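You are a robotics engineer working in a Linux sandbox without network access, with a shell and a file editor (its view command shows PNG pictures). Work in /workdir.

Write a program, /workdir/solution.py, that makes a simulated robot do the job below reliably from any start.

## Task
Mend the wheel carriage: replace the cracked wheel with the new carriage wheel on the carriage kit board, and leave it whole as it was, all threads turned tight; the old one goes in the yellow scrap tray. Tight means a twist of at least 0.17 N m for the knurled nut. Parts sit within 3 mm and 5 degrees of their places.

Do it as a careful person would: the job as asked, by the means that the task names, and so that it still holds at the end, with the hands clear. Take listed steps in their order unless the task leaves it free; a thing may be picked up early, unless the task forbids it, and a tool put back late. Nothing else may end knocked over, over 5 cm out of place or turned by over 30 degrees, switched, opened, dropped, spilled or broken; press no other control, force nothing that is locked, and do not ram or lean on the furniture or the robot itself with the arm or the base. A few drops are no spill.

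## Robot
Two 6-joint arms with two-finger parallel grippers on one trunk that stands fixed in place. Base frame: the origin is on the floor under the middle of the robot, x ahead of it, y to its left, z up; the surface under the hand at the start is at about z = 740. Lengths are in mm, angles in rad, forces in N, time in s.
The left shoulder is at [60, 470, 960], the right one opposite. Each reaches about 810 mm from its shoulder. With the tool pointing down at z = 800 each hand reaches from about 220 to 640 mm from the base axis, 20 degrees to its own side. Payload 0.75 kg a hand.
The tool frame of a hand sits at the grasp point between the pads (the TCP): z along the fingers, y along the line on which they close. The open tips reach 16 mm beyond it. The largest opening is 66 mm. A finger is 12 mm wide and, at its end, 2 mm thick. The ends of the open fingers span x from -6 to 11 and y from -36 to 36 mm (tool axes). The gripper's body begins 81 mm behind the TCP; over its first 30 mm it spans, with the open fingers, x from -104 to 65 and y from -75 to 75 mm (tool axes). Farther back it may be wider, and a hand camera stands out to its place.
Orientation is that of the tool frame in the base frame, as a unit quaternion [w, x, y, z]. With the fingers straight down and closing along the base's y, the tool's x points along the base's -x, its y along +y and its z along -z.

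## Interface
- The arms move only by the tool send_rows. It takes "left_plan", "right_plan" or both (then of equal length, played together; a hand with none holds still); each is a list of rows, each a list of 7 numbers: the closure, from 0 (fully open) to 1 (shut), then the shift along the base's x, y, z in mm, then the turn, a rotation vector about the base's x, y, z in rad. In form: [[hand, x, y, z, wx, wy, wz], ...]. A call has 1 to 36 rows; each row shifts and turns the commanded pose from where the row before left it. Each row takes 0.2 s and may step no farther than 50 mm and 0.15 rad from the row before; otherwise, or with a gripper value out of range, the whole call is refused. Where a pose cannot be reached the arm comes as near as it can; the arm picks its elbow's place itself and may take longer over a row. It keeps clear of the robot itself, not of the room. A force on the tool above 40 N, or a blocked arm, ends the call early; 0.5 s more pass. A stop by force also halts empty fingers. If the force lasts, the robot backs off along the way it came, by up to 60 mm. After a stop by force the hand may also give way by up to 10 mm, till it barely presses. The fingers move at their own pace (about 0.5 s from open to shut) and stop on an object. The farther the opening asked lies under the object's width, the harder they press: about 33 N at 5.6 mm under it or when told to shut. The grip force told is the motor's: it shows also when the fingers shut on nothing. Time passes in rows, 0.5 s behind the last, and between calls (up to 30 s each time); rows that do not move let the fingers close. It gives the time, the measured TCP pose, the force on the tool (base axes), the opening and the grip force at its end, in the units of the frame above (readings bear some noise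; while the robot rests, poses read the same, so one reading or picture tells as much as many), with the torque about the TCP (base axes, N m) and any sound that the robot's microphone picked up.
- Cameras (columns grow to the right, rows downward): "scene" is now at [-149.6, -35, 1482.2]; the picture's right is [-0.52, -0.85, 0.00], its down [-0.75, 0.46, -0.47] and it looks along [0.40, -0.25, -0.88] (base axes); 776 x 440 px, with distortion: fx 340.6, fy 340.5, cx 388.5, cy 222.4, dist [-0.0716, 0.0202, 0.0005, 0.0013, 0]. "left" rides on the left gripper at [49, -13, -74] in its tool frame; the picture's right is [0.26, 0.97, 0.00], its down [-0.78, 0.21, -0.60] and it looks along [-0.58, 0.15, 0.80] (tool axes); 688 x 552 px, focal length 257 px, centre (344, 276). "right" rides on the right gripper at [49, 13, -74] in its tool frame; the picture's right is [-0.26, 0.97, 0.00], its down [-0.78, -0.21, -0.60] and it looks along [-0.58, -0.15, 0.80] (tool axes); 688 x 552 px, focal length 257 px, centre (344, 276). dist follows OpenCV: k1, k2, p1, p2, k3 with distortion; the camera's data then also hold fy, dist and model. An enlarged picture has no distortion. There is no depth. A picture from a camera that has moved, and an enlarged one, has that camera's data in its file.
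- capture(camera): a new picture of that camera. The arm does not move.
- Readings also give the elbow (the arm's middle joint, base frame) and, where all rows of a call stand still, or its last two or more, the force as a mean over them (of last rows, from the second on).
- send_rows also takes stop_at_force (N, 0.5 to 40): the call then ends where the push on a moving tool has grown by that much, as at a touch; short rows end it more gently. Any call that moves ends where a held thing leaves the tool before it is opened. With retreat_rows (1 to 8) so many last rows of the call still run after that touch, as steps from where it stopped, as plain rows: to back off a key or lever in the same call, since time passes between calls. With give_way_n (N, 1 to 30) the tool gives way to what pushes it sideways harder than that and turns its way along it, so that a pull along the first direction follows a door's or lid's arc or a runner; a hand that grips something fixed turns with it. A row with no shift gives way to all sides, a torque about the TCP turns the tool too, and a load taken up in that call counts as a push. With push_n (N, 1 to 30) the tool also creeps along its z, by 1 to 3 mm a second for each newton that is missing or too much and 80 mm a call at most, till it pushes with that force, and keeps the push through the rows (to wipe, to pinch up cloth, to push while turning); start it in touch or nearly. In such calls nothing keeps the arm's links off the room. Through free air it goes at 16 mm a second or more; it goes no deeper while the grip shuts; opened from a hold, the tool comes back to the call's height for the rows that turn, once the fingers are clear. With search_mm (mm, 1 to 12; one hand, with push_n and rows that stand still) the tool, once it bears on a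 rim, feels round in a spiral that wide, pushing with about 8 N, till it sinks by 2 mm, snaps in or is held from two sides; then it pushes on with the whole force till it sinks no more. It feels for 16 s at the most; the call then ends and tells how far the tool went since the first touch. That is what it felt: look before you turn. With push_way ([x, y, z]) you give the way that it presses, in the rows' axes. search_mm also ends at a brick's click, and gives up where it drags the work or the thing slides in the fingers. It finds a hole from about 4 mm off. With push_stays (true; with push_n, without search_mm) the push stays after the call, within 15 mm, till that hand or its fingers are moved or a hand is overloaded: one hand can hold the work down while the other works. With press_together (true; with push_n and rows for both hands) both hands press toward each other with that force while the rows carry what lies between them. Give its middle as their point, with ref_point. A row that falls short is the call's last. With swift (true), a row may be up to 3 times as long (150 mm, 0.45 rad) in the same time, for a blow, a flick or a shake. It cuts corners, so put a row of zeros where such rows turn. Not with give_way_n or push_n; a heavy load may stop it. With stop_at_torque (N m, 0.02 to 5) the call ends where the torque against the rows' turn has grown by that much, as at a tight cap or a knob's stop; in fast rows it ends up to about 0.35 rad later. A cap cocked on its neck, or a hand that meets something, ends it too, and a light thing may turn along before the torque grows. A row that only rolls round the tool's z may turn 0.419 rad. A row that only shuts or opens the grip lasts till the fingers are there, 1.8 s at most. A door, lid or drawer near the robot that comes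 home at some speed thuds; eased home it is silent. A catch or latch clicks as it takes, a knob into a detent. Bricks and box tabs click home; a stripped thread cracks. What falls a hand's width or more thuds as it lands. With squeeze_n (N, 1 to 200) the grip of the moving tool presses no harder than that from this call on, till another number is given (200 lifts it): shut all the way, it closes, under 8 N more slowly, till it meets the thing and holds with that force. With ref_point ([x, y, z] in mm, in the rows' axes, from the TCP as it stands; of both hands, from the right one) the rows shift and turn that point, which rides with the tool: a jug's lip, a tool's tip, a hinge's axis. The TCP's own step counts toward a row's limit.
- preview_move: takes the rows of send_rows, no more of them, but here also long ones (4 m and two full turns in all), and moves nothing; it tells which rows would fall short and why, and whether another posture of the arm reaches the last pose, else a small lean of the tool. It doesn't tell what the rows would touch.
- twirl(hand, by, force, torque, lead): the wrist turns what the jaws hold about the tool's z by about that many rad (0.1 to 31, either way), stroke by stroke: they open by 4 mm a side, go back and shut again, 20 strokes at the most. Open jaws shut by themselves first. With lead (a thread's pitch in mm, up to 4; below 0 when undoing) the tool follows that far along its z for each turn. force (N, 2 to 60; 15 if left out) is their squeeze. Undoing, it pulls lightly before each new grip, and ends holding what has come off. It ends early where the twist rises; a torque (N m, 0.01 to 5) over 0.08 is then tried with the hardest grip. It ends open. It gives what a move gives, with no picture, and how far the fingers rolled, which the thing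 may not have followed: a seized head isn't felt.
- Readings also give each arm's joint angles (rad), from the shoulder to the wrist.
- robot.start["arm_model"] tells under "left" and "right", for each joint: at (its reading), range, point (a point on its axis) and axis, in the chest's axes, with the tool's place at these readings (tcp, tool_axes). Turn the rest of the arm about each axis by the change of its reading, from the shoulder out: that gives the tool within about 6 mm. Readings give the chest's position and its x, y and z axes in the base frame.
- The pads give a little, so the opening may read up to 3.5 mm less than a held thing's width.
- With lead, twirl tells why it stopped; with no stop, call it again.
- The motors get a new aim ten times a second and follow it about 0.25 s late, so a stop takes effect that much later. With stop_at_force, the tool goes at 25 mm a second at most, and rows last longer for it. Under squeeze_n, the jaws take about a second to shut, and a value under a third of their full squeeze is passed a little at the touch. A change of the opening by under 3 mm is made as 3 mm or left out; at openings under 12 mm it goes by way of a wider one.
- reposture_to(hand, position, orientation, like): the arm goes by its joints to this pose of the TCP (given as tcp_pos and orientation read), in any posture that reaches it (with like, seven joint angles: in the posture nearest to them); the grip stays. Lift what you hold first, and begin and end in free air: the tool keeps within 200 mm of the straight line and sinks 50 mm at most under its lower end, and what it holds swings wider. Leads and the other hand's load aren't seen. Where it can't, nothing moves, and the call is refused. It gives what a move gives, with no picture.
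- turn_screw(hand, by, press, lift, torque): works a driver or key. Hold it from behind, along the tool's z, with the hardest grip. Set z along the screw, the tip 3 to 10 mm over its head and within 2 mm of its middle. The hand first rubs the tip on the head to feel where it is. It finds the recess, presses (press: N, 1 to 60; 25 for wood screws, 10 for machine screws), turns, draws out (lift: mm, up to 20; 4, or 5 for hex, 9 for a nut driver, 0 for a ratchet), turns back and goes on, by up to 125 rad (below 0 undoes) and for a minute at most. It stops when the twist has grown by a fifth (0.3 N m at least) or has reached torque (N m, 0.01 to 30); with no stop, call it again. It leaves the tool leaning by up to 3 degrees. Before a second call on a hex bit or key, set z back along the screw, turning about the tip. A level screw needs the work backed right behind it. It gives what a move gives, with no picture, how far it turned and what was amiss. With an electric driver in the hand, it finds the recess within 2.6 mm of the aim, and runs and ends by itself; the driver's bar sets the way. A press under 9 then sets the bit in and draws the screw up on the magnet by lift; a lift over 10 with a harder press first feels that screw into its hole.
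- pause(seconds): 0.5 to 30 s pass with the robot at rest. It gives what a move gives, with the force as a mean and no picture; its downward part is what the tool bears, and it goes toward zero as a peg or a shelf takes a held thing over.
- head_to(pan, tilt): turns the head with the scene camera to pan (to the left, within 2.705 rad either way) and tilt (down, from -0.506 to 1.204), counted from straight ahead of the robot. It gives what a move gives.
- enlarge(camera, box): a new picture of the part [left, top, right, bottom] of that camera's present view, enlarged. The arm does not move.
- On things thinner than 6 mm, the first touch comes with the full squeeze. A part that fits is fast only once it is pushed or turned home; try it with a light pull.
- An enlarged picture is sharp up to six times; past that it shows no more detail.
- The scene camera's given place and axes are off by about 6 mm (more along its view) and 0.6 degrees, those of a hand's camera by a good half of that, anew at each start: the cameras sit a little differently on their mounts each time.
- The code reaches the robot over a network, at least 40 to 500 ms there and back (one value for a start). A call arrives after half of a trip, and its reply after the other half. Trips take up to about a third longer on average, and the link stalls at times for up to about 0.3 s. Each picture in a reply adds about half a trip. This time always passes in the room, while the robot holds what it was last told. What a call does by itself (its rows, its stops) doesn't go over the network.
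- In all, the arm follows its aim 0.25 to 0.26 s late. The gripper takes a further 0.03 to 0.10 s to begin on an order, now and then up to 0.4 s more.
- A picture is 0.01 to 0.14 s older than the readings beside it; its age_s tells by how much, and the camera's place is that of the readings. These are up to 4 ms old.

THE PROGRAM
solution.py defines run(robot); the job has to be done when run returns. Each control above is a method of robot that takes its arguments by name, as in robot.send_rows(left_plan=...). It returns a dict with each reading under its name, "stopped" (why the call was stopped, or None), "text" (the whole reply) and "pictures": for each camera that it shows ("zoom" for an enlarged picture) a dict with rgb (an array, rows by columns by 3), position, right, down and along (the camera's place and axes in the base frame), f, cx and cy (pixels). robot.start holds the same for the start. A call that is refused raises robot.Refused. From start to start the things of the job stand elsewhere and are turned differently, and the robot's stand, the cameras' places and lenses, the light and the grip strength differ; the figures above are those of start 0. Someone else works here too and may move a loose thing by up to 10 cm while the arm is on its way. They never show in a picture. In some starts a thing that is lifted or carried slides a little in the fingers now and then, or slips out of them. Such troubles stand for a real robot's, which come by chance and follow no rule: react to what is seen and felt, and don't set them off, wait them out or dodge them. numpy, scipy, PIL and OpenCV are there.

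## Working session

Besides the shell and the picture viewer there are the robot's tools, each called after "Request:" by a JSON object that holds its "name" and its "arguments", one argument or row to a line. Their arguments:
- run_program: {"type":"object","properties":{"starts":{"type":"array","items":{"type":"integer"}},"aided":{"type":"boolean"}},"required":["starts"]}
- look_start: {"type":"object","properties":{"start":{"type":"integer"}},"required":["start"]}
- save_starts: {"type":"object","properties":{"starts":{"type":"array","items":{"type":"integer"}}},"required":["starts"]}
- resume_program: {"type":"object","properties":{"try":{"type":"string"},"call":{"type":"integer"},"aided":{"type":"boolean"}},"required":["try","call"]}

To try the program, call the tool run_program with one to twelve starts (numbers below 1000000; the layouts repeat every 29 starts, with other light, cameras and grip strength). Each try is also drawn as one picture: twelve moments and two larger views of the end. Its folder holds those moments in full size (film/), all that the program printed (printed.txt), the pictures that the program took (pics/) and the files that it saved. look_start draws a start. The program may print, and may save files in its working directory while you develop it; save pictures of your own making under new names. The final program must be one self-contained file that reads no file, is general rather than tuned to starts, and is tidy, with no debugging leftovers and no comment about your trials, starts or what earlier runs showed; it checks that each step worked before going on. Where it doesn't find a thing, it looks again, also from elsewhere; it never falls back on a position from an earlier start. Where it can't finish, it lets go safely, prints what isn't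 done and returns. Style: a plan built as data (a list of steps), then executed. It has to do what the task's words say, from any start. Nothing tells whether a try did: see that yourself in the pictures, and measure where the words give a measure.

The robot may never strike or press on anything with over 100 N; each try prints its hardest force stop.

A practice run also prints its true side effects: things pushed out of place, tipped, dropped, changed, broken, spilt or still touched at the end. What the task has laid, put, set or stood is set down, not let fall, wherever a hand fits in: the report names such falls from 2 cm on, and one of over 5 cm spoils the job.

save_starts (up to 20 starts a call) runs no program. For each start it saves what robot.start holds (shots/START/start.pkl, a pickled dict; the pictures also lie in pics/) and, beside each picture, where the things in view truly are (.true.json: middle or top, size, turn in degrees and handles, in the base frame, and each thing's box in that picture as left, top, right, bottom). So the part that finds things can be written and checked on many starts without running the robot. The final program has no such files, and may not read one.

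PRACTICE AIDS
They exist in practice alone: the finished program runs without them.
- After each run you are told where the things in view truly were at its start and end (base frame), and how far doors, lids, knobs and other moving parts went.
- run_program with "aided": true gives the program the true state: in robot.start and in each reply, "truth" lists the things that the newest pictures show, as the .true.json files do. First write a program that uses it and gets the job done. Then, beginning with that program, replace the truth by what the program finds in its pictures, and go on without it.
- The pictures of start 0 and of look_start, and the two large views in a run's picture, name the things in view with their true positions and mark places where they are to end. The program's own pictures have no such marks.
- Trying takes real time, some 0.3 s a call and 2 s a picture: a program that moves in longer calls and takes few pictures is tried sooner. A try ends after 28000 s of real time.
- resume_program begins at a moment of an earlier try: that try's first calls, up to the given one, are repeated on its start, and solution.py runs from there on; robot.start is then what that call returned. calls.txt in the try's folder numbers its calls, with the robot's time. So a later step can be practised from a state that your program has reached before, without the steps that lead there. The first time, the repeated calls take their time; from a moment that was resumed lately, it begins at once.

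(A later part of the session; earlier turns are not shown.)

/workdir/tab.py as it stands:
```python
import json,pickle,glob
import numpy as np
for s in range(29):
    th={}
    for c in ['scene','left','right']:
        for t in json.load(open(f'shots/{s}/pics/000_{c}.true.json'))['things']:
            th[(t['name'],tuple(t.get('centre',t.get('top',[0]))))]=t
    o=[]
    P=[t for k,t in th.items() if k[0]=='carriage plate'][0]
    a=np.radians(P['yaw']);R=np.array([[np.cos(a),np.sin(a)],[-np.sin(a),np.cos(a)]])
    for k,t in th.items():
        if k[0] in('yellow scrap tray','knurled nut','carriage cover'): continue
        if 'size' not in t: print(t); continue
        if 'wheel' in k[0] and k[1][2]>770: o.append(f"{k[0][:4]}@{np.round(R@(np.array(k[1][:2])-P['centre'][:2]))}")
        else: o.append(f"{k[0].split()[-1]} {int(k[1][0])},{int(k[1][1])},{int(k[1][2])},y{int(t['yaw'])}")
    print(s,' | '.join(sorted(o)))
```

```bash
cd /workdir && ls && wc -l src/*.py dev.py e8.py && cat src/a_head.py src/b_arm.py
```

```text
an1.py
an2.py
an3.py
an4.py
an5.py
an6.py
an7.py
bundle.py
cal1.py
cal2.pkl
cal2.py
cal3.pkl
cal3.py
dev.py
dev2.py
devlib.py
e1.py
e2.py
e3.py
e4.py
e5.py
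e6.py
e7.py
e8.py
kin.py
lib.py
mont.py
pics
runs
shots
solution.py
src
start0
t1.py
tab.py
v
vis.py
   67 src/a_head.py
  154 src/b_arm.py
  189 src/c_vision.py
   63 src/d_parts.py
   72 src/e_job.py
   22 dev.py
   29 e8.py
  596 total
"""Mend the wheel carriage: undo its nuts, lift the cover, swap the cracked wheel, close it again.

Lengths are in mm, angles in rad, poses are 4 x 4 matrices in the base frame.
"""
from collections import namedtuple

import cv2
import numpy as np
from scipy.spatial.transform import Rotation


class Trouble(Exception):
    """A step did not work out."""


# ---------------------------------------------------------------- poses

def turn(vector):
    return Rotation.from_rotvec(vector).as_matrix()


def turn_of(matrix):
    return Rotation.from_matrix(matrix).as_rotvec()


def pose(place=(0, 0, 0), axes=np.eye(3)):
    matrix = np.eye(4)
    matrix[:3, :3], matrix[:3, 3] = axes, place
    return matrix


def level(place, yaw=0.0):
    return pose(place, turn([0, 0, yaw]))


def inverse(frame):
    return pose(-frame[:3, :3].T @ frame[:3, 3], frame[:3, :3].T)


def at(frame, points):
    return np.asarray(points, float) @ frame[:3, :3].T + frame[:3, 3]


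def raised(frame, height):
    return pose((0, 0, height)) @ frame


def yaw_of(frame):
    return np.arctan2(frame[1, 0], frame[0, 0])


def tilt_of(frame):
    return np.arccos(min(1.0, abs(frame[2, 2])))


def wrap(angle):
    return (angle + np.pi) % (2 * np.pi) - np.pi


def norm(vector):
    return np.linalg.norm(vector, axis=-1)


def pointing_down(place, yaw):
    """Tool pose with the fingers straight down and the camera's side toward yaw."""
    return pose(place, turn([0, 0, yaw]) @ np.diag([1.0, -1.0, -1.0]))


# ---------------------------------------------------------------- arms

JOINTS = [0, 1, 3, 4, 5, 6]
FRICTION = np.array([5.5, 13.5, 8.0, 2.0, 2.0, 4.0]) * 1e-3
STIFFNESS = np.array([60.0, 90.0, 110.0, 30.0, 30.0, 15.0])
AIM_NOISE = np.array([1.2, 2.5, 4.5, 1.5, 2.5, 2.5]) * 1e-3
FULL_GAP = 66.0


class Arm:
    """One arm, steered by its joints so that their sag and friction can be allowed for."""

    def __init__(self, robot, side):
        self.robot, self.side = robot, side
        start = robot.start
        model = start["arm_model"][side]
        chest = pose(start["chest position"], np.array(start["chest axes"]).T)
        self.zero = np.array(model["at"])[JOINTS]
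        self.pivots = at(chest, model["point"])[JOINTS]
        self.axes = (np.array(model["axis"]) @ chest[:3, :3].T)[JOINTS]
        self.axes /= norm(self.axes)[:, None]
        self.home = chest @ pose(model["tcp"], turn(turn_of(np.array(model["tool_axes"]).T)))
        self.shoulder = self.pivots[1]
        self.skew, self.shift = np.eye(3), np.zeros(3)
        self.opening, self.mount = FULL_GAP, None
        self.read(start)
        self.aim = self.joints.copy()
        self.drag = np.c_[np.zeros(6), FRICTION]
        self.doubt = np.array([np.diag([4 * f * f, 0.03 * f * f]) for f in FRICTION])

    def forward(self, joints):
        frame, axes, pivots = np.eye(4), [], []
        for axis, pivot, angle in zip(self.axes, self.pivots, joints - self.zero):
            axes.append(frame[:3, :3] @ axis)
            pivots.append(at(frame, pivot))
            spin = turn(axis * angle)
            frame = frame @ pose(pivot - spin @ pivot, spin)
        tool = frame @ self.home
        return tool, np.vstack([np.cross(axes, tool[:3, 3] - pivots).T, np.transpose(axes)])

    def solve(self, goal, seed):
        joints = seed.copy()
        for _ in range(60):
            tool, jacobian = self.forward(joints)
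            miss = np.r_[goal[:3, 3] - tool[:3, 3], turn_of(goal[:3, :3] @ tool[:3, :3].T)]
            if norm(miss[:3]) < 1e-3 and norm(miss[3:]) < 1e-5:
                return joints
            step = np.linalg.solve(jacobian, miss)
            joints += step * min(1.0, 0.3 / np.abs(step).max())
        raise Trouble(f"the {self.side} arm does not reach {goal[:3, 3].round()}")

    def read(self, reply):
        value = lambda name: np.array(reply[f"{self.side}_{name}"], float)
        axes = Rotation.from_quat(np.roll(value("orientation"), -1)).as_matrix()
        self.told = pose(value("tcp_pos"), axes)
        self.joints = self.solve(self.told, value("joint angles")[JOINTS])
        self.gap = float(value("finger_gap"))
        self.force, self.torque = value("wrist_force"), value("torque")

    @property
    def tool(self):
        """The true pose of the tool, as far as the hand's camera has shown it."""
        return pose(self.told[:3, 3] + self.shift, self.skew @ self.told[:3, :3])

    def joints_for(self, goal):
        told = pose(goal[:3, 3] - self.shift, self.skew.T @ goal[:3, :3])
        joints = self.solve(told, self.joints)
        joints[5] = wrap(joints[5])
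        return joints

    def send(self, aims, **options):
        """Play joint aims, one a row."""
        for first in range(0, len(aims), 36):
            rows, last = [], self.forward(self.aim)[0]
            for self.aim in aims[first:first + 36]:
                frame = self.forward(self.aim)[0]
                shift, spin = frame[:3, 3] - last[:3, 3], turn_of(frame[:3, :3] @ last[:3, :3].T)
                rows.append([float(x) for x in (1 - self.opening / FULL_GAP, *shift, *spin)])
                last = frame
            reply = self.robot.send_rows(**{self.side + "_plan": rows}, **options)
            self.read(reply)
            if reply["stopped"]:
                raise Trouble(f"the {self.side} arm was stopped: {reply['stopped']}")
        return reply

    def reposture(self, goal):
        """Go to goal by the robot's own means, which also makes the commanded pose known exactly."""
        joints = self.joints_for(goal)
        told = self.forward(joints)[0]
        orientation = np.roll(Rotation.from_matrix(told[:3, :3]).as_quat(), 1)
        self.read(self.robot.reposture_to(hand=self.side, position=told[:3, 3].tolist(),
                                          orientation=orientation.tolist(), like=np.insert(joints, 2, 0).tolist()))
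        self.aim = joints

    def follow(self, path, free=True):
        """Follow joint values, each aim led by its joint's friction, and come to rest unstrained."""
        sag, friction = self.drag.T
        ways = np.sign(np.diff(path, axis=0)) * (np.ptp(path, axis=0) > 0.5 * AIM_NOISE)
        aims = path[1:] + sag + ways * friction
        self.send([path[0] + sag + 0.7 * ways[0] * friction, *aims, aims[-1], aims[-1], path[-1] + sag])
        if free:
            self.learn(path, ways[-1], aims[-1])

    def learn(self, path, ways, edge):
        """Update each joint's sag and friction from where it stopped."""
        travel = np.abs(path[-1] - path[0])
        for j, way in enumerate(ways):
            self.doubt[j] += np.diag([1.0, 0.02]) * FRICTION[j] ** 2 * (0.002 + (2 * travel[1:3].max()) ** 2)
            if way:
                seen = np.array([1.0, way])
                gain = self.doubt[j] @ seen / (seen @ self.doubt[j] @ seen + AIM_NOISE[j] ** 2)
                self.drag[j] += gain * (edge[j] - self.joints[j] - seen @ self.drag[j])
                self.doubt[j] -= np.outer(gain, seen @ self.doubt[j])

    def glide(self, goal, pace=25.0, free=True):
        """Go straight to goal, at most pace mm a row."""
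        end = self.joints_for(goal)
        here, there = self.told[:3, 3], self.forward(end)[0][:3, 3]
        count = int(max(norm(there - here) / pace, np.abs(end - self.joints).max() / 0.09)) + 1
        path = []
        for part in np.linspace(0, 1, count + 1):
            joints = self.joints + part * (end - self.joints)
            path.append(self.solve(pose(here + part * (there - here), self.forward(joints)[0][:3, :3]), joints))
        self.follow(np.array(path), free)

    def nudge(self, shift, spin=0.0, free=True):
        """Make a small move with the shoulder and the wrist alone; they stop most exactly."""
        jacobian = self.forward(self.joints)[1]
        step, used = np.zeros(6), [1, 3, 4, 5]
        step[used] = np.linalg.solve(jacobian[[0, 1, 2, 5]][:, used], [*shift, spin])
        self.follow(self.joints + np.linspace(0, 1, int(norm(shift) / 3) + 2)[:, None] * step, free)

    def reach(self, goal, within=1.0, pace=25.0):
        """Go to goal and correct till the tool is within so many mm of it sideways."""
        self.glide(goal, pace)
        for _ in range(5):
            miss = goal[:3, 3] - self.tool[:3, 3]
            if norm(miss * [1, 1, 0.7]) < within:
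                break
            if norm(miss[:2]) > 2.5:
                self.glide(goal, pace)
            else:
                self.nudge(miss, wrap(yaw_of(goal) - yaw_of(self.tool)))

    def grip(self, opening, squeeze=200):
        self.opening = opening
        self.send([self.aim], squeeze_n=squeeze)

    def roll(self, angle, pace=0.41):
        """Turn the last joint alone to this angle."""
        count = int(abs(angle - self.aim[5]) / pace) + 1
        return self.send([np.r_[self.aim[:5], part] for part in np.linspace(self.aim[5], angle, count + 1)[1:]])
```

```bash
cd /workdir && cat src/c_vision.py src/d_parts.py
```

```text
# ---------------------------------------------------------------- seeing

WOOD = np.array([200.0, 170.0, 120.0], np.float32)
RED, GREY, YELLOW, LIGHT = np.array([[1, -1, 0], [-1, 0, 1], [0.5, 0.5, -1], [0.33, 0.33, 0.33]], np.float32)
DARK = np.array([-1, 0, 0.45], np.float32)

Shape = namedtuple("Shape", "points contrast solid")
Shape.__doc__ = "A convex body: its corners, the colour it has more of than its ground, and whether it hides others."
Kind = namedtuple("Kind", "name shapes colours ground yaws")
Sighting = namedtuple("Sighting", "frame score edges spread")


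def ramp(value, zero, one):
    return np.clip((value - zero) / (one - zero), 0, 1)


def square(middle, cells, cell):
    steps = np.arange(-cells, cells + 1) * cell
    return np.stack(np.meshgrid(steps, steps, [0], indexing="ij"), -1)[:, :, 0] + middle


def colour_classes(image):
    """How well each pixel of a picture balanced on the board's wood fits each colour, from 0 to 1."""
    r, g, b = np.moveaxis(image / WOOD + 0.02, -1, 0)
    red = ramp((r - g) / (r + g), 0.07, 0.17)
    yellow = ramp((g - b) / (g + b), 0.14, 0.3) * (1 - red)
    dark = ramp(r + g, 0.85, 0.6) * (1 - red) * (1 - yellow)
    grey = ramp((r - b) / (r + b), -0.04, -0.11)
    wood = 1 - np.max([red, yellow, dark, grey], axis=0)
    return {"red": red, "yellow": yellow, "dark": dark, "grey": grey, "wood": wood,
            "not wood": 1 - wood, "not yellow": 1 - yellow}


class View:
    """A picture and the pose of its camera."""

    def __init__(self, picture, frame):
        rgb = cv2.GaussianBlur(np.asarray(picture["rgb"], np.float32)[..., :3], (0, 0), 0.8)
        r, g, b = np.moveaxis(rgb[::4, ::4], -1, 0)
        woody = (r > 90) & (g < 1.02 * r) & (g > 0.7 * r) & (b < 0.9 * g) & (b > 0.5 * g)
        self.image = rgb * WOOD / (np.median(rgb[::4, ::4][woody], axis=0) if woody.mean() > 0.02 else WOOD)
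        self.focal, self.centre = picture["f"], np.array([picture["cx"], picture["cy"]]) - 0.5
        self.frame = frame
        self.hidden = np.zeros(rgb.shape[:2], np.uint8)

    def local(self, points):
        return at(inverse(self.frame), points)

    def pixels(self, points):
        local = self.local(points)
        return self.centre + self.focal * local[..., :2] / np.maximum(local[..., 2:], 1)

    def scale(self, point):
        """Pixels per mm at a point."""
        return self.focal / max(self.local(point)[2], 20)

    def hull(self, points):
        pixels = self.pixels(points)
        order = cv2.convexHull(pixels.astype(np.float32), returnPoints=False)[:, 0]
        return order, pixels[order]

    def paint(self, mask, points, margin):
        outline = [np.clip(self.hull(points)[1], -2e4, 2e4).round().astype(np.int32)]
        cv2.fillPoly(mask, outline, 1)
        cv2.polylines(mask, outline, True, 1, max(1, int(2 * margin)))

    def hide(self, frame, shapes):
        for shape in shapes:
            if shape.solid:
                self.paint(self.hidden, at(frame, shape.points), 5)

    def sample(self, pixels):
        pixels = pixels.astype(np.float32)
        return cv2.remap(self.image, pixels[..., 0], pixels[..., 1], cv2.INTER_LINEAR, borderMode=cv2.BORDER_REPLICATE)

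    def shows(self, pixels, mask):
        pixels = pixels.astype(np.float32)
        return cv2.remap(mask, pixels[..., 0], pixels[..., 1], cv2.INTER_NEAREST, borderValue=1) == 0

    def plan(self, middle, cells, cell):
        """Colour classes on a level square round middle, indexed [x, y], and where they are in sight."""
        pixels = self.pixels(square(middle, cells, cell))
        return colour_classes(self.sample(pixels)), self.shows(pixels, self.hidden)

    def halo(self, frame, points, margin):
        """Points in the plane of a convex body's foot that are seen just outside it, in its own frame."""
        local, eye = np.array(points), at(inverse(frame), self.frame[:3, 3])
        shadow = eye[:2] + (local[:, :2] - eye[:2]) * eye[2] / (eye[2] - local[:, 2:])
        corners = cv2.convexHull((shadow[:, None] + ring(margin, 0, count=8)[:, :2]).reshape(-1, 2).astype(np.float32))
        corners = np.vstack([corners[:, 0], corners[0]])
        run = np.r_[0, np.cumsum(norm(np.diff(corners, axis=0)))]
        marks = np.linspace(0, run[-1], 24, endpoint=False)
        return np.c_[np.interp(marks, run, corners[:, 0]), np.interp(marks, run, corners[:, 1]), 0 * marks]

    def search(self, kind, middle, radius, allowed=None):
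        """The three level poses near middle at which the picture best has the kind's colours, with their scores."""
        body = np.vstack([shape.points for shape in kind.shapes])
        cell = 1.5 if len(kind.yaws) == 1 else 3.0
        stencils = [[*kind.colours, (kind.ground, self.halo(level(middle, yaw), body, 2.5 * cell))]
                    for yaw in kind.yaws]
        cells = int(radius / cell)
        border = int(max(norm(stencil[-1][1]).max() for stencil in stencils) / cell) + 2
        layers, size = {}, 2 * cells + 1
        for colour, points in stencils[0]:
            for z in set(points[:, 2]):
                classes, shown = self.plan(middle + np.array([0, 0, z]), cells + border, cell)
                layers[colour, z] = cv2.blur(np.where(shown, classes[colour], np.float32(0.4)), (2, 2))
        scores = np.ones((len(stencils), size, size), np.float32)
        for score, stencil, yaw in zip(scores, stencils, kind.yaws):
            for colour, points in stencil:
                offsets = (at(level((0, 0, 0), yaw), points)[:, :2] / cell + 0.5).round().astype(int) + border
                score *= sum(layers[colour, z][i:i + size, j:j + size]
                             for (i, j), z in zip(offsets, points[:, 2])) / len(points)
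        places = square(middle, cells, cell)
        best = scores.max(axis=0) * (allowed(places) if allowed else 1)
        found = []
        for _ in range(3):
            i, j = np.unravel_index(np.argmax(cv2.blur(best, (3, 3)) + best), best.shape)
            found.append((float(best[i, j]), level(places[i, j], kind.yaws[np.argmax(scores[:, i, j])])))
            best[norm(places - places[i, j]) < 0.5 * border * cell] = 0
        return found

    def outline(self, frame, points):
        """Evenly spaced points of a convex body's outline, and their outward normals in the picture."""
        order, corners = self.hull(at(frame, points))
        sides = np.roll(corners, -1, axis=0) - corners
        lengths = norm(sides) + 1e-9
        ends = np.cumsum(lengths)
        marks = np.arange(2, ends[-1], max(4, ends[-1] / 400))
        side = np.searchsorted(ends, marks)
        part = 1 - (ends[side] - marks) / lengths[side]
        spots = points[order][side] + part[:, None] * (points[np.roll(order, -1)] - points[order])[side]
        normals = (sides[:, ::-1] * [1, -1] / lengths[:, None])[side]
        return spots, normals * np.sign(((corners[side] - corners.mean(axis=0)) * normals).sum(axis=1))[:, None]

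    def edges(self, pixels, normals, contrast, reach):
        """Offsets along the normals to the nearest clear edge, and its strength."""
        steps = np.arange(-reach - 2, reach + 2.01, 0.5)
        lines = pixels[:, None] + steps[:, None] * normals[:, None]
        across = (normals[:, ::-1] * [-1, 1])[:, None]
        profile = sum(self.sample(lines + k * across) for k in (-1.5, 0, 1.5)) / 3
        slope = (profile[:, :-6] - profile[:, 6:]) @ np.atleast_2d(contrast).T
        slope, steps = slope.max(axis=-1), steps[3:-3]
        peak = np.argmax((slope * np.exp(-0.5 * (steps / reach) ** 2))[:, 1:-1], axis=1) + 1
        before, top, after = (slope[np.arange(len(peak)), peak + k] for k in (-1, 0, 1))
        between = np.clip(0.5 * (before - after) / np.minimum(before - 2 * top + after, -1e-6), -1, 1)
        return steps[peak] + 0.5 * between, top

    def match(self, frame, shapes, reach):
        """Rows of: outline point, normal, pixel of the edge found there, weight."""
        mask, rows = self.hidden.copy(), [np.zeros((0, 8))]
        for shape in shapes:
            if shape.contrast is not None:
                spots, normals = self.outline(frame, shape.points)
                pixels = self.pixels(at(frame, spots))
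                shown = self.shows(pixels[None], mask)[0] if len(pixels) else []
                if np.any(shown):
                    offsets, strength = self.edges(pixels[shown], normals[shown], shape.contrast, reach)
                    weight = ramp(strength, 0, max(0.6 * np.percentile(strength, 70), 14)) ** 2 * (strength > 6)
                    rows.append(np.c_[spots[shown], normals[shown],
                                      pixels[shown] + offsets[:, None] * normals[shown], weight])
            if shape.solid:
                self.paint(mask, at(frame, shape.points), 3 + reach / 3)
        return np.vstack(rows)

    def fit(self, guess, shapes, spread, reach):
        """Move the shapes from guess till their outlines lie on the picture's edges, sought reach mm far."""
        frame, prior, scale = guess, np.diag(1 / np.square(spread)), self.scale(guess[:3, 3])
        for span in np.geomspace(max(reach * scale, 3.5), 3, 5):
            rows = self.match(frame, shapes, span)
            if len(rows) < 12:
                return Sighting(guess, 0.0, 0, np.array(spread))
            spots, normals, targets, weight = rows[:, :3], rows[:, 3:5], rows[:, 5:7], rows[:, 7]
            for narrowing in np.linspace(1.2, 0.5, 5):
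                local = self.local(at(frame, spots))
                miss = ((self.pixels(at(frame, spots)) - targets) * normals).sum(axis=1)
                trust = weight * ramp((miss / max(1.8, span * narrowing)) ** 2, 1, 0) ** 2 / (4 + span ** 2 / 2)
                pull = np.c_[normals, -(normals * local[:, :2]).sum(axis=1) / local[:, 2]] * self.focal / local[:, 2:]
                pull = pull @ self.frame[:3, :3].T @ frame[:3, :3]
                jacobian, moved = np.c_[pull, np.cross(spots, pull)], inverse(guess) @ frame
                information = jacobian.T * trust @ jacobian + prior
                step = np.linalg.solve(information, -jacobian.T * trust @ miss
                                       - prior @ np.r_[moved[:3, 3], turn_of(moved[:3, :3])])
                frame = frame @ pose(step[:3], turn(step[3:]))
        miss = ((self.pixels(at(frame, spots)) - targets) * normals).sum(axis=1)
        good = (np.abs(miss) < max(1.5, 0.35 * scale)) & (weight > 0.2)
        return Sighting(frame, good.mean(), good.sum(), np.sqrt(np.diag(np.linalg.inv(information))))


# ---------------------------------------------------------------- the parts, each measured from its foot

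BOARD = 752.0
STUDS = [(-48.0, 0.0), (48.0, 0.0)]
PINS = [(0.0, -19.0), (-20.0, 18.0), (20.0, 18.0)]
WHEEL_SEAT, COVER_SEAT, NUT_SEAT, PIN_TOP, STUD_TOP, PEG_SEAT = 15.0, 27.0, 33.0, 33.5, 48.0, 8.0
TIP = 15.4
MOUNTS = {"left": pose([48.6, -12.9, -74.3], turn([-0.5438, -0.4185, 1.2639])),
          "right": pose([48.6, 12.9, -74.3], turn([-0.4487, -0.5821, 1.7596]))}


def slab(x, y, *heights):
    return np.array([(i * x, j * y, z) for z in heights for i in (-1, 1) for j in (-1, 1)], float)


def ring(radius, z, middle=(0, 0), count=48):
    angles = np.arange(count) * 2 * np.pi / count
    return np.c_[middle[0] + radius * np.cos(angles), middle[1] + radius * np.sin(angles), np.full(count, z)]


def fence(x, y, z):
    """Points along the sides of a rectangle."""
    return np.array([(i * x, j * y, z) for i in np.linspace(-1, 1, 7) for j in np.linspace(-1, 1, 5)
                     if max(abs(i), abs(j)) == 1], float)


def placed(shapes, x, y, z):
    return [shape._replace(points=shape.points + [x, y, z]) for shape in shapes]


def finger_shapes(gap):
    tip = np.array([(8.64, 0, TIP), (-1.18, 0, TIP), (8.64, 1.83, TIP), (-1.18, 1.83, TIP)])
    root = np.array([(15.77, 3.34, -20), (-13.56, 3.34, -20), (15.77, 17.15, -20), (-13.56, 17.15, -20)])
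    sides = [(np.vstack([tip, tip + (root - tip) * far]) + [0, gap / 2 - 0.08, 0]) * [1, side, 1]
             for far in (1, 1.8) for side in (-1, 1)]
    return ([Shape(points, -LIGHT, False) for points in sides[:2]], [Shape(points, None, True) for points in sides[2:]])


HALF_TURN, WHOLE_TURN = np.arange(0, np.pi, 0.1), np.arange(0, 2 * np.pi, 0.1)
NUT = Kind("nut", [Shape(ring(3.3, 14, count=24), -LIGHT, False), Shape(ring(12.2, 14), GREY, False),
                   Shape(np.vstack([ring(12.5, 0), ring(12.5, 14)]), None, True)],
           [("grey", np.vstack([ring(7, 14, count=6), ring(10, 14, count=12)]))], "wood", [0])
COVER = Kind("cover", [Shape(slab(14, 7, 6, 20.5), None, True),
                       *(Shape(ring(2.96, 6, pin, 24), -RED, False) for pin in PINS),
                       Shape(slab(60, 26, 0, 6), RED, True)],
             [("red", np.vstack([slab(28, 20, 6), slab(8, 22, 6), slab(38, 21, 6), slab(56, 22, 6), slab(27, 5, 6)]))],
             "wood", HALF_TURN)
PLATE = Kind("plate", [Shape(slab(61.8, 33.76, 2.7, 7.44), DARK, True)], [("not wood", fence(58, 30, 7))],
             "wood", HALF_TURN)
WHEEL = Kind("wheel", [Shape(ring(8.2, 11), LIGHT, False),
                       Shape(np.vstack([ring(9.7, 0), ring(12, 5.5), ring(9.7, 11)]), -LIGHT, True)],
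             [("grey", ring(5.5, 11, count=10)), ("dark", ring(10.8, 7, count=12))], "wood", [0])
TRAY = Kind("tray", [Shape(slab(45, 40, 0, 26), YELLOW, True)],
            [("yellow", np.vstack([fence(41, 36, 26), fence(25, 20, 26)]))], "not yellow", HALF_TURN)


def carriage_kind(nuts):
    """The carriage with its cover on and with nuts at these heights, by stud."""
    shapes = [shape for stud, z in nuts.items() for shape in placed(NUT.shapes, *STUDS[stud], z)]
    colours = [("red", COVER.colours[0][1] + [0, 0, COVER_SEAT]), *PLATE.colours]
    return Kind("carriage", shapes + placed(COVER.shapes, 0, 0, COVER_SEAT) + PLATE.shapes, colours, "wood", HALF_TURN)
```

```bash
cd /workdir && cat src/e_job.py dev.py e8.py lib.py
```

```text
# ---------------------------------------------------------------- the job

HAND_BOX, SCENE_BOX = [124, 30, 564, 383], [218, 125, 558, 318]
LOOSE = (20, 20, 10, 0.08, 0.08, 0.3)
LEVEL = (20, 20, 2, 0.008, 0.008, 0.3)


class Job:
    def __init__(self, robot):
        self.robot = robot
        self.arms = {side: Arm(robot, side) for side in ("left", "right")}
        self.places = {}
        self.nuts = {0: NUT_SEAT, 1: NUT_SEAT}

    def park(self, arm):
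        arm.reposture(pointing_down([250, np.sign(arm.shoulder[1]) * 400, 1000], np.pi))

    def overview(self, pan=-0.08, tilt=0.93):
        self.robot.head_to(pan=pan, tilt=tilt)
        picture = self.robot.enlarge(camera="scene", box=SCENE_BOX)["pictures"]["zoom"]
        axes = turn(turn_of(np.array([picture["right"], picture["down"], picture["along"]]).T))
        return View(picture, pose(picture["position"], axes))

    def survey(self):
        for arm in self.arms.values():
            self.park(arm)
        view = self.overview()
        middle = np.array([420, -40, BOARD])
        self.places["carriage"] = view.search(carriage_kind(self.nuts), middle, 380)[0][1]
        self.places["tray"] = view.search(TRAY, middle, 380)[0][1]
        apart = lambda places: norm(places - self.places["carriage"][:3, 3]) > 75
        self.places["new wheel"] = view.search(WHEEL, middle + [0, 0, PEG_SEAT], 380, apart)[0][1]

    def look(self, arm):
        picture = self.robot.enlarge(camera=arm.side, box=HAND_BOX)["pictures"]["zoom"]
        edges, bodies = finger_shapes(arm.gap)
        if arm.mount is None:
            view = View(picture, MOUNTS[arm.side])
            fits = [view.fit(pose(shift), edges, (5, 5, 5, 0.002, 0.002, 0.002), 6)
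                    for shift in [(0, 0, 0), (0, 4, 0), (0, -4, 0), (-3, 0, 5), (3, 0, -5)]]
            best = max(fits, key=lambda fit: fit.score)
            arm.mount = inverse(best.frame) @ MOUNTS[arm.side]
            self.robot.say('mount', best.score, best.edges, best.frame[:3, 3])
        view = View(picture, arm.tool @ arm.mount)
        view.hide(arm.tool, bodies)
        return view

    def over(self, arm, place, height, back=15):
        """A pose for looking at a place from above, with the camera on the shoulder's side."""
        out = place[:2] - arm.shoulder[:2]
        spot = arm.shoulder[:2] + out / norm(out) * min(norm(out) + back, 565)
        return pointing_down([*spot, BOARD + height], np.arctan2(-out[1], -out[0]))

    def calibrate(self, arm, frame):
        """Correct the arm's readings by a sighting of the carriage, which stands level on the board."""
        tilt, tcp = turn(np.cross(frame[:3, 2], [0, 0, 1])), arm.tool[:3, 3]
        frame = pose(tcp - tilt @ tcp, tilt) @ frame
        arm.skew = tilt @ arm.skew
        arm.shift[2] += BOARD - frame[2, 3]
        return level([*frame[:2, 3], BOARD], yaw_of(frame))

    def find_carriage(self, arm):
        kind = carriage_kind(self.nuts)
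        arm.glide(self.over(arm, self.places["carriage"][:3, 3], 125))
        view = self.look(arm)
        score, guess = view.search(kind, self.places["carriage"][:3, 3], 90)[0]
        fits = [view.fit(guess @ level((0, 0, z), yaw), kind.shapes, LOOSE, 8) for yaw in (0, np.pi) for z in (-6, 6)]
        best = max(fits, key=lambda fit: fit.score)
        self.robot.say('carriage', score, [round(f.score, 2) for f in fits], best.frame[:3, 3], best.spread)
        self.places["carriage"] = self.calibrate(arm, best.frame)


import pickle, time
np.set_printoptions(precision=2,suppress=True,linewidth=220)
class Spy:
    def __init__(s,robot):
        s._r=robot; s.start=robot.start; s.Refused=robot.Refused; s.log=[]; s.n=0; s.last=robot.start; s.truth={}; s.f=open('dev.txt','w'); s.note(robot.start)
    def note(s,r):
        if 'truth' in r: s.things=r['truth']
    def thing(s,name): return [t for t in s.things if t['name']==name]
    def say(s,*a):
        print(s.n,'t%.0f'%s.last['time_s'],*a,file=s.f,flush=True)
    def __getattr__(s,name):
        def call(**k):
            r=getattr(s._r,name)(**k); s.n+=1; s.note(r)
            if 'left_tcp_pos' in r: s.last=r
            e={a:b for a,b in r.items() if a!='pictures'}; e.update(call=name,n=s.n,args=k,last={a:b for a,b in s.last.items() if a not in('pictures','arm_model')}); s.log.append(e)
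            keys=('time_s','left_','right_','left joints','right joints','chest','head')
            x=' | '.join(l for l in r['text'].split('\n') if l.strip() and not l.startswith(keys))
            if x and name not in('enlarge','capture'): s.say('   TXT',name,x[:400])
            return r
        return call
    def save(s): pickle.dump(s.log,open('log.pkl','wb'))
def run(robot):
    robot=Spy(robot); job=Job(robot); a=job.arms['right']
    def tr(): return [(t['name'][:8],t['centre'],t['yaw']) for t in robot.things if t['name'] in('knurled nut','carriage plate')]
    try:
        job.survey(); job.find_carriage(a); job.find_carriage(a)
        C=job.places['carriage']; stud=min((0,1),key=lambda i:norm(at(C,[*STUDS[i],0])-a.shoulder))
        other={1-stud:33}; z=33
        def goal(z,roll):
            p=at(job.places['carriage'],[*STUDS[stud],z+3.5+TIP]); u=p-a.shoulder
            return pointing_down(p,np.arctan2(-u[1],-u[0])-roll)
        def see(tag,z):
            v=job.look(a); C=job.places['carriage']
            n=v.fit(C@pose([*STUDS[stud],z]),NUT.shapes,(3,3,3,.01,.01,.01),3); v.hide(n.frame,NUT.shapes)
            c=v.fit(C,carriage_kind(other).shapes,(5,5,3,.03,.03,.1),4)
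            robot.say(tag,'nut %.2f'%n.score,'in carriage',at(inverse(c.frame),n.frame[:3,3]),'in tool',at(inverse(a.tool),n.frame[:3,3]),'carr %.2f'%c.score,c.edges,c.frame[:3,3],np.degrees(turn_of(c.frame[:3,:3])),'roll %.2f'%a.joints[5],tr())
            if c.score>.5: job.places['carriage']=level([*c.frame[:2,3],BOARD],yaw_of(c.frame))
            return at(inverse(c.frame),n.frame[:3,3])[2]
        a.opening=34
        a.reach(goal(z+22,2.85)); see('above',z); a.reach(goal(z,2.85),pace=8); z=see('at',z)
        for k in range(20):
            a.grip(0,200 if k==0 else 15); robot.say('gap',a.gap,robot.last['right_grip_force'])
            p=a.tool[:3,3]; a.roll(-2.85); robot.say('rolled',a.tool[:3,3]-p,a.force,a.torque,a.gap)
            z=see('held',z+.9)
            if z>47.5: break
            a.grip(34); a.roll(2.85); z=see('open',z)
            m=goal(z,2.85)[:3,3]-a.tool[:3,3]
            if norm(m)>1.2: a.nudge(m); robot.say('nudge',m,goal(z,2.85)[:3,3]-a.tool[:3,3])
        a.nudge(np.array([0,0,8.])); see('lift',z+8)
    finally: robot.save()
import glob,json,pickle,time
for f in sorted(glob.glob('/workdir/src/*.py')): exec(compile(open(f).read(),f,'exec'))
np.set_printoptions(precision=2,suppress=True,linewidth=220)
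def pic(f):
    p=json.load(open(f[:-4]+'.json')); p['rgb']=cv2.imread(f)[...,::-1].copy(); return p
def camera_of(p): return pose(p['position'],turn(turn_of(np.array([p['right'],p['down'],p['along']]).T)))
def draw(view,frame,shapes,im=None):
    if im is None: im=np.clip(view.image[...,::-1],0,255).astype(np.uint8).copy()
    m=view.match(frame,shapes,3)
    if len(m):
        uv=view.pixels(at(frame,m[:,:3])); r=((uv-m[:,5:7])*m[:,3:5]).sum(1)
        for u,e,w in zip(uv,r,m[:,7]): cv2.circle(im,tuple(np.round(u).astype(int)),1,(0,255,0) if abs(e)<1.5 and w>.2 else (255,0,255),-1)
    return im
def grid(ims,cols,f,k=1):
    ims=[cv2.resize(i,None,fx=k,fy=k,interpolation=cv2.INTER_AREA) for i in ims]; H=max(i.shape[0] for i in ims); W=max(i.shape[1] for i in ims)
    ims=[cv2.copyMakeBorder(i,0,H-i.shape[0],0,W-i.shape[1],0) for i in ims]
    while len(ims)%cols: ims.append(ims[0]*0)
    cv2.imwrite(f,np.vstack([np.hstack(ims[i:i+cols]) for i in range(0,len(ims),cols)]))
def truth(s,name,k=0):
    for c in('scene','right','left'):
        t=[t for t in json.load(open(f'/workdir/shots/{s%29}/pics/000_{c}.true.json'))['things'] if t['name']==name and 'centre' in t and (name!='carriage wheel' or t['centre'][2]<769)]
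        if t: return t[k]
```

View /workdir/start0/pics/000_scene.png

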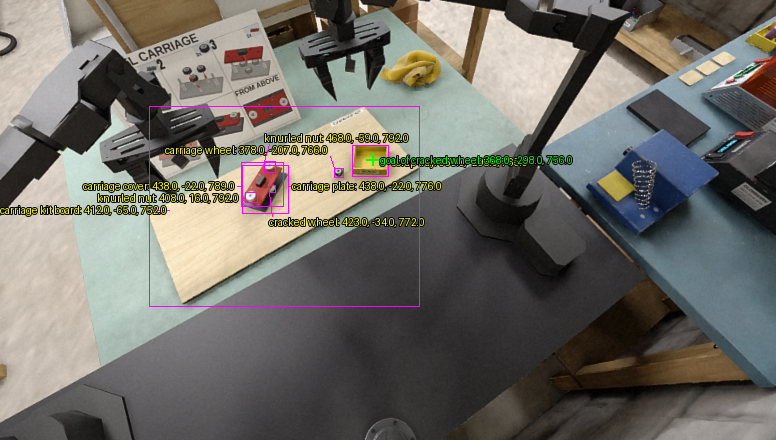

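```bash
cd /workdir && python3 tab.py; ls runs/014_start19 runs/014_start19/pics runs/015_start26; cat shots/0/pics/000_scene.true.json | head -c 2500
```

```text
0 board 412,-65,752,y-88 | crac@[ -0. -19.] | plate 438,-22,776,y-51 | tray 368,-298,765,y-124 | wheel 378,-207,766,y-88
1 board 501,10,752,y-86 | crac@[  1. -18.] | plate 435,79,776,y-114 | tray 536,-224,765,y-86 | wheel 470,-133,766,y-86
2 board 402,-8,752,y-88 | crac@[  1. -19.] | plate 373,9,776,y-110 | tray 352,-234,765,y-62 | wheel 366,-149,766,y-88
3 board 414,-31,752,y-90 | crac@[  0. -18.] | leaflet 676,-143,873,y-90 | plate 426,53,776,y-79 | tray 283,-137,765,y-80 | wheel 374,-171,766,y-90
4 board 454,-89,752,y-87 | crac@[  0. -19.] | plate 391,8,776,y-97 | tray 342,-153,765,y-90 | wheel 423,-231,766,y-87
5 board 454,-48,752,y-90 | crac@[  0. -20.] | leaflet 738,-108,873,y-90 | plate 465,54,776,y-105 | tray 538,-92,765,y48 | wheel 413,-188,766,y-90
6 board 409,-50,752,y-90 | crac@[  0. -19.] | leaflet 676,-145,873,y-89 | plate 463,82,776,y-116 | tray 454,-213,765,y-98 | wheel 369,-190,766,y-90
7 board 412,-22,752,y-93 | crac@[ -0. -20.] | leaflet 709,-150,873,y-94 | plate 465,-54,776,y-59 | tray 304,-29,765,y-30 | wheel 366,-160,766,y-93
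8 board 405,-17,752,y-86 | carr@[-20.  18.] | crac@[ -0. -19.] | leaflet 723,-77,873,y-95 | plate 373,-61,776,y-46 | tray 353,-248,765,y-14 | wheel 374,-160,766,y-86
9 board 390,-81,752,y-91 | crac@[  0. -18.] | leaflet 694,32,873,y-84 | plate 442,41,776,y-97 | tray 428,-216,765,y-122 | wheel 347,-220,766,y-91
{'name': 'microfibre cloth', 'centre': [605.0, -609.0, 762.0], 'corners': [[700.0, -624.0, 744.0], [665.0, -501.0, 741.0], [553.0, -566.0, 750.0], [566.0, -686.0, 741.0]], 'top_z': 798.0, 'own_corners': [[598.0, -582.0, 741.0], [566.0, -686.0, 741.0], [697.0, -631.0, 741.0], [665.0, -501.0, 741.0]], 'lies_open': 0.21, 'box': [182, 291, 299, 342]}
10 board 412,-100,752,y-88 | crac@[ -0. -18.] | leaflet 704,52,873,y-91 | plate 486,-191,776,y-92 | tray 341,-122,765,y120 | wheel 377,-242,766,y-88
11 board 408,-35,752,y-91 | carr@[-20.  18.] | carr@[20. 18.] | crac@[  1. -19.] | leaflet 704,-132,873,y-84 | plate 391,81,776,y-46 | tray 414,-92,765,y64 | wheel 365,-175,766,y-91
{'name': 'microfibre cloth', 'centre': [605.0, -609.0, 762.0], 'corners': [[700.0, -624.0, 744.0], [665.0, -502.0, 741.0], [553.0, -566.0, 750.0], [566.0, -686.0, 741.0]], 'top_z': 798.0, 'own_corners': [[598.0, -583.0, 741.0], [566.0, -686.0, 741.0], [697.0, -632.0, 741.0], [665.0, -502.0, 741.0]], 'lies_open': 0.21, 'box': [157, 274, 280, 341]}
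12 board 406,-53,752,y-91 | crac@[  0. -20.] | leaflet 706,-29,873,y-90 | plate 462,-64,776,y-76 | tray 328,-274,765,y23 | wheel 362,-192,766,y-91
13 board 433,-52,752,y-94 | carr@[-20.  18.] | carr@[20. 18.] | crac@[  0. -19.] | plate 473,60,776,y-48 | tray 327,-69,765,y147 | wheel 383,-189,766,y-94
14 board 416,-46,752,y-90 | crac@[  1. -19.] | plate 469,57,776,y-92 | tray 286,-167,765,y86 | wheel 377,-186,766,y-90
15 board 395,2,752,y-85 | crac@[  0. -19.] | plate 416,91,776,y-116 | tray 446,-82,765,y-49 | wheel 367,-141,766,y-85
{'name': 'microfibre cloth', 'centre': [605.0, -609.0, 762.0], 'corners': [[700.0, -624.0, 744.0], [665.0, -501.0, 741.0], [553.0, -566.0, 750.0], [566.0, -686.0, 741.0]], 'top_z': 798.0, 'own_corners': [[598.0, -582.0, 741.0], [566.0, -686.0, 741.0], [697.0, -631.0, 741.0], [665.0, -501.0, 741.0]], 'lies_open': 0.21, 'box': [242, 293, 337, 354]}
16 board 406,-111,752,y-89 | carr@[-20.  18.] | carr@[19. 18.] | crac@[ -0. -19.] | leaflet 701,57,873,y-82 | plate 335,-125,776,y-80 | tray 482,-238,765,y64 | wheel 369,-252,766,y-89
17 board 484,-50,752,y-90 | crac@[  0. -19.] | plate 407,-53,776,y-91 | tray 576,-6,765,y-4 | wheel 443,-189,766,y-90
18 board 433,-66,752,y-86 | crac@[  1. -19.] | plate 463,75,776,y-110 | tray 344,-46,765,y-90 | wheel 402,-209,766,y-86
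19 board 489,-79,752,y-86 | crac@[  0. -20.] | plate 465,-57,776,y-105 | tray 476,-292,765,y-84 | wheel 458,-222,766,y-86
20 board 407,-52,752,y-87 | crac@[ -0. -18.] | plate 412,6,776,y-48 | tray 504,-129,765,y-114 | wheel 374,-194,766,y-87
21 board 375,-85,752,y-91 | carr@[-20.  17.] | carr@[20. 18.] | crac@[  0. -19.] | leaflet 669,-65,873,y-80 | plate 420,-6,776,y-146 | tray 324,-308,765,y-111 | wheel 332,-224,766,y-91
22 board 407,-66,752,y-89 | crac@[  0. -19.] | plate 413,-24,776,y-103 | tray 484,-165,765,y74 | wheel 368,-206,766,y-89
23 board 417,-73,752,y-91 | crac@[ -0. -19.] | plate 436,-18,776,y-147 | tray 472,-217,765,y-1 | wheel 375,-212,766,y-91
24 board 436,-48,752,y-88 | crac@[ -1. -19.] | plate 367,-11,776,y-65 | tray 535,-126,765,y135 | wheel 401,-190,766,y-88
25 board 450,-21,752,y-91 | crac@[  1. -19.] | plate 379,45,776,y-86 | tray 512,-112,765,y148 | wheel 406,-160,766,y-91
26 board 390,-34,752,y-86 | crac@[ -0. -19.] | plate 376,-31,776,y-90 | tray 477,-155,765,y-87 | wheel 359,-176,766,y-86
27 board 414,-44,752,y-89 | crac@[ -0. -18.] | plate 463,62,776,y-45 | tray 429,-95,765,y23 | wheel 377,-184,766,y-89
28 board 398,-10,752,y-88 | carr@[-20.  18.] | carr@[20. 18.] | crac@[  0. -19.] | plate 389,-55,776,y-123 | tray 425,-244,765,y-88 | wheel 362,-151,766,y-88
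runs/014_start19:
calls.txt
dev.txt
film
film.png
log.pkl
pics
printed.txt
solution.py

runs/014_start19/pics:
000_left.json
000_left.png
000_right.json
000_right.png
000_scene.json
000_scene.png
005_scene.json
005_scene.png
006_zoom.json
006_zoom.png
011_zoom.json
011_zoom.png
020_zoom.json
020_zoom.png
025_zoom.json
025_zoom.png

runs/015_start26:
calls.txt
dev.txt
film
film.png
log.pkl
pics
printed.txt
solution.py
{"time_s": 0.0, "things": [{"name": "carriage plate", "centre": [438.0, -22.0, 776.0], "size": [124.0, 68.0, 48.0], "yaw": -51.0, "tilt": 0, "foot_top_z": [752.0, 800.0], "box": [242, 165, 288, 213]}, {"name": "carriage wheel", "centre": [378.0, -207.0, 766.0], "size": [24.0, 24.0, 11.0], "yaw": -88.0, "tilt": 0, "foot_top_z": [760.0, 771.0], "box": [334, 168, 343, 177]}, {"name": "carriage cover", "centre": [438.0, -22.0, 789.0], "size": [120.0, 52.0, 21.0], "yaw": -51.0, "tilt": 0, "foot_top_z": [779.0, 800.0], "box": [241, 162, 283, 206]}, {"name": "knurled nut", "centre": [408.0, 16.0, 792.0], "size": [24.0, 24.0, 14.0], "yaw": -51.0, "tilt": 0, "foot_top_z": [785.0, 799.0], "box": [245, 192, 257, 202]}, {"name": "knurled nut", "centre": [468.0, -59.0, 792.0], "size": [24.0, 24.0, 14.0], "yaw": -51.0, "tilt": 0, "foot_top_z": [785.0, 799.0], "box": [264, 161, 275, 172]}, {"name": "cracked wheel", "centre": [423.0, -34.0, 772.0], "size": [24.0, 24.0, 11.0], "yaw": -51.0, "tilt": 0, "foot_top_z": [767.0, 778.0], "box": [269, 185, 275, 192]}, {"name": "yellow scrap tray", "top": [368.0, -298.0, 756.0], "size": [80.0, 70.0], "yaw": -124.0}, {"name": "scrap tray", "centre": [368.0, -298.0, 765.0], "size": [90.0, 80.0, 26.0], "yaw": -124.0, "tilt": 0, "foot_top_z": [752.0, 778.0], "box": [352, 145, 388, 176]}, {"name": "carriage kit board", "centre": [412.0, -65.0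, 752.0], "size": [660.0, 280.0, 25.0], "yaw": -88.0, "tilt": 0, "foot_top_z": [740.0, 765.0], "box": [149, 106, 419, 306]}]}
```

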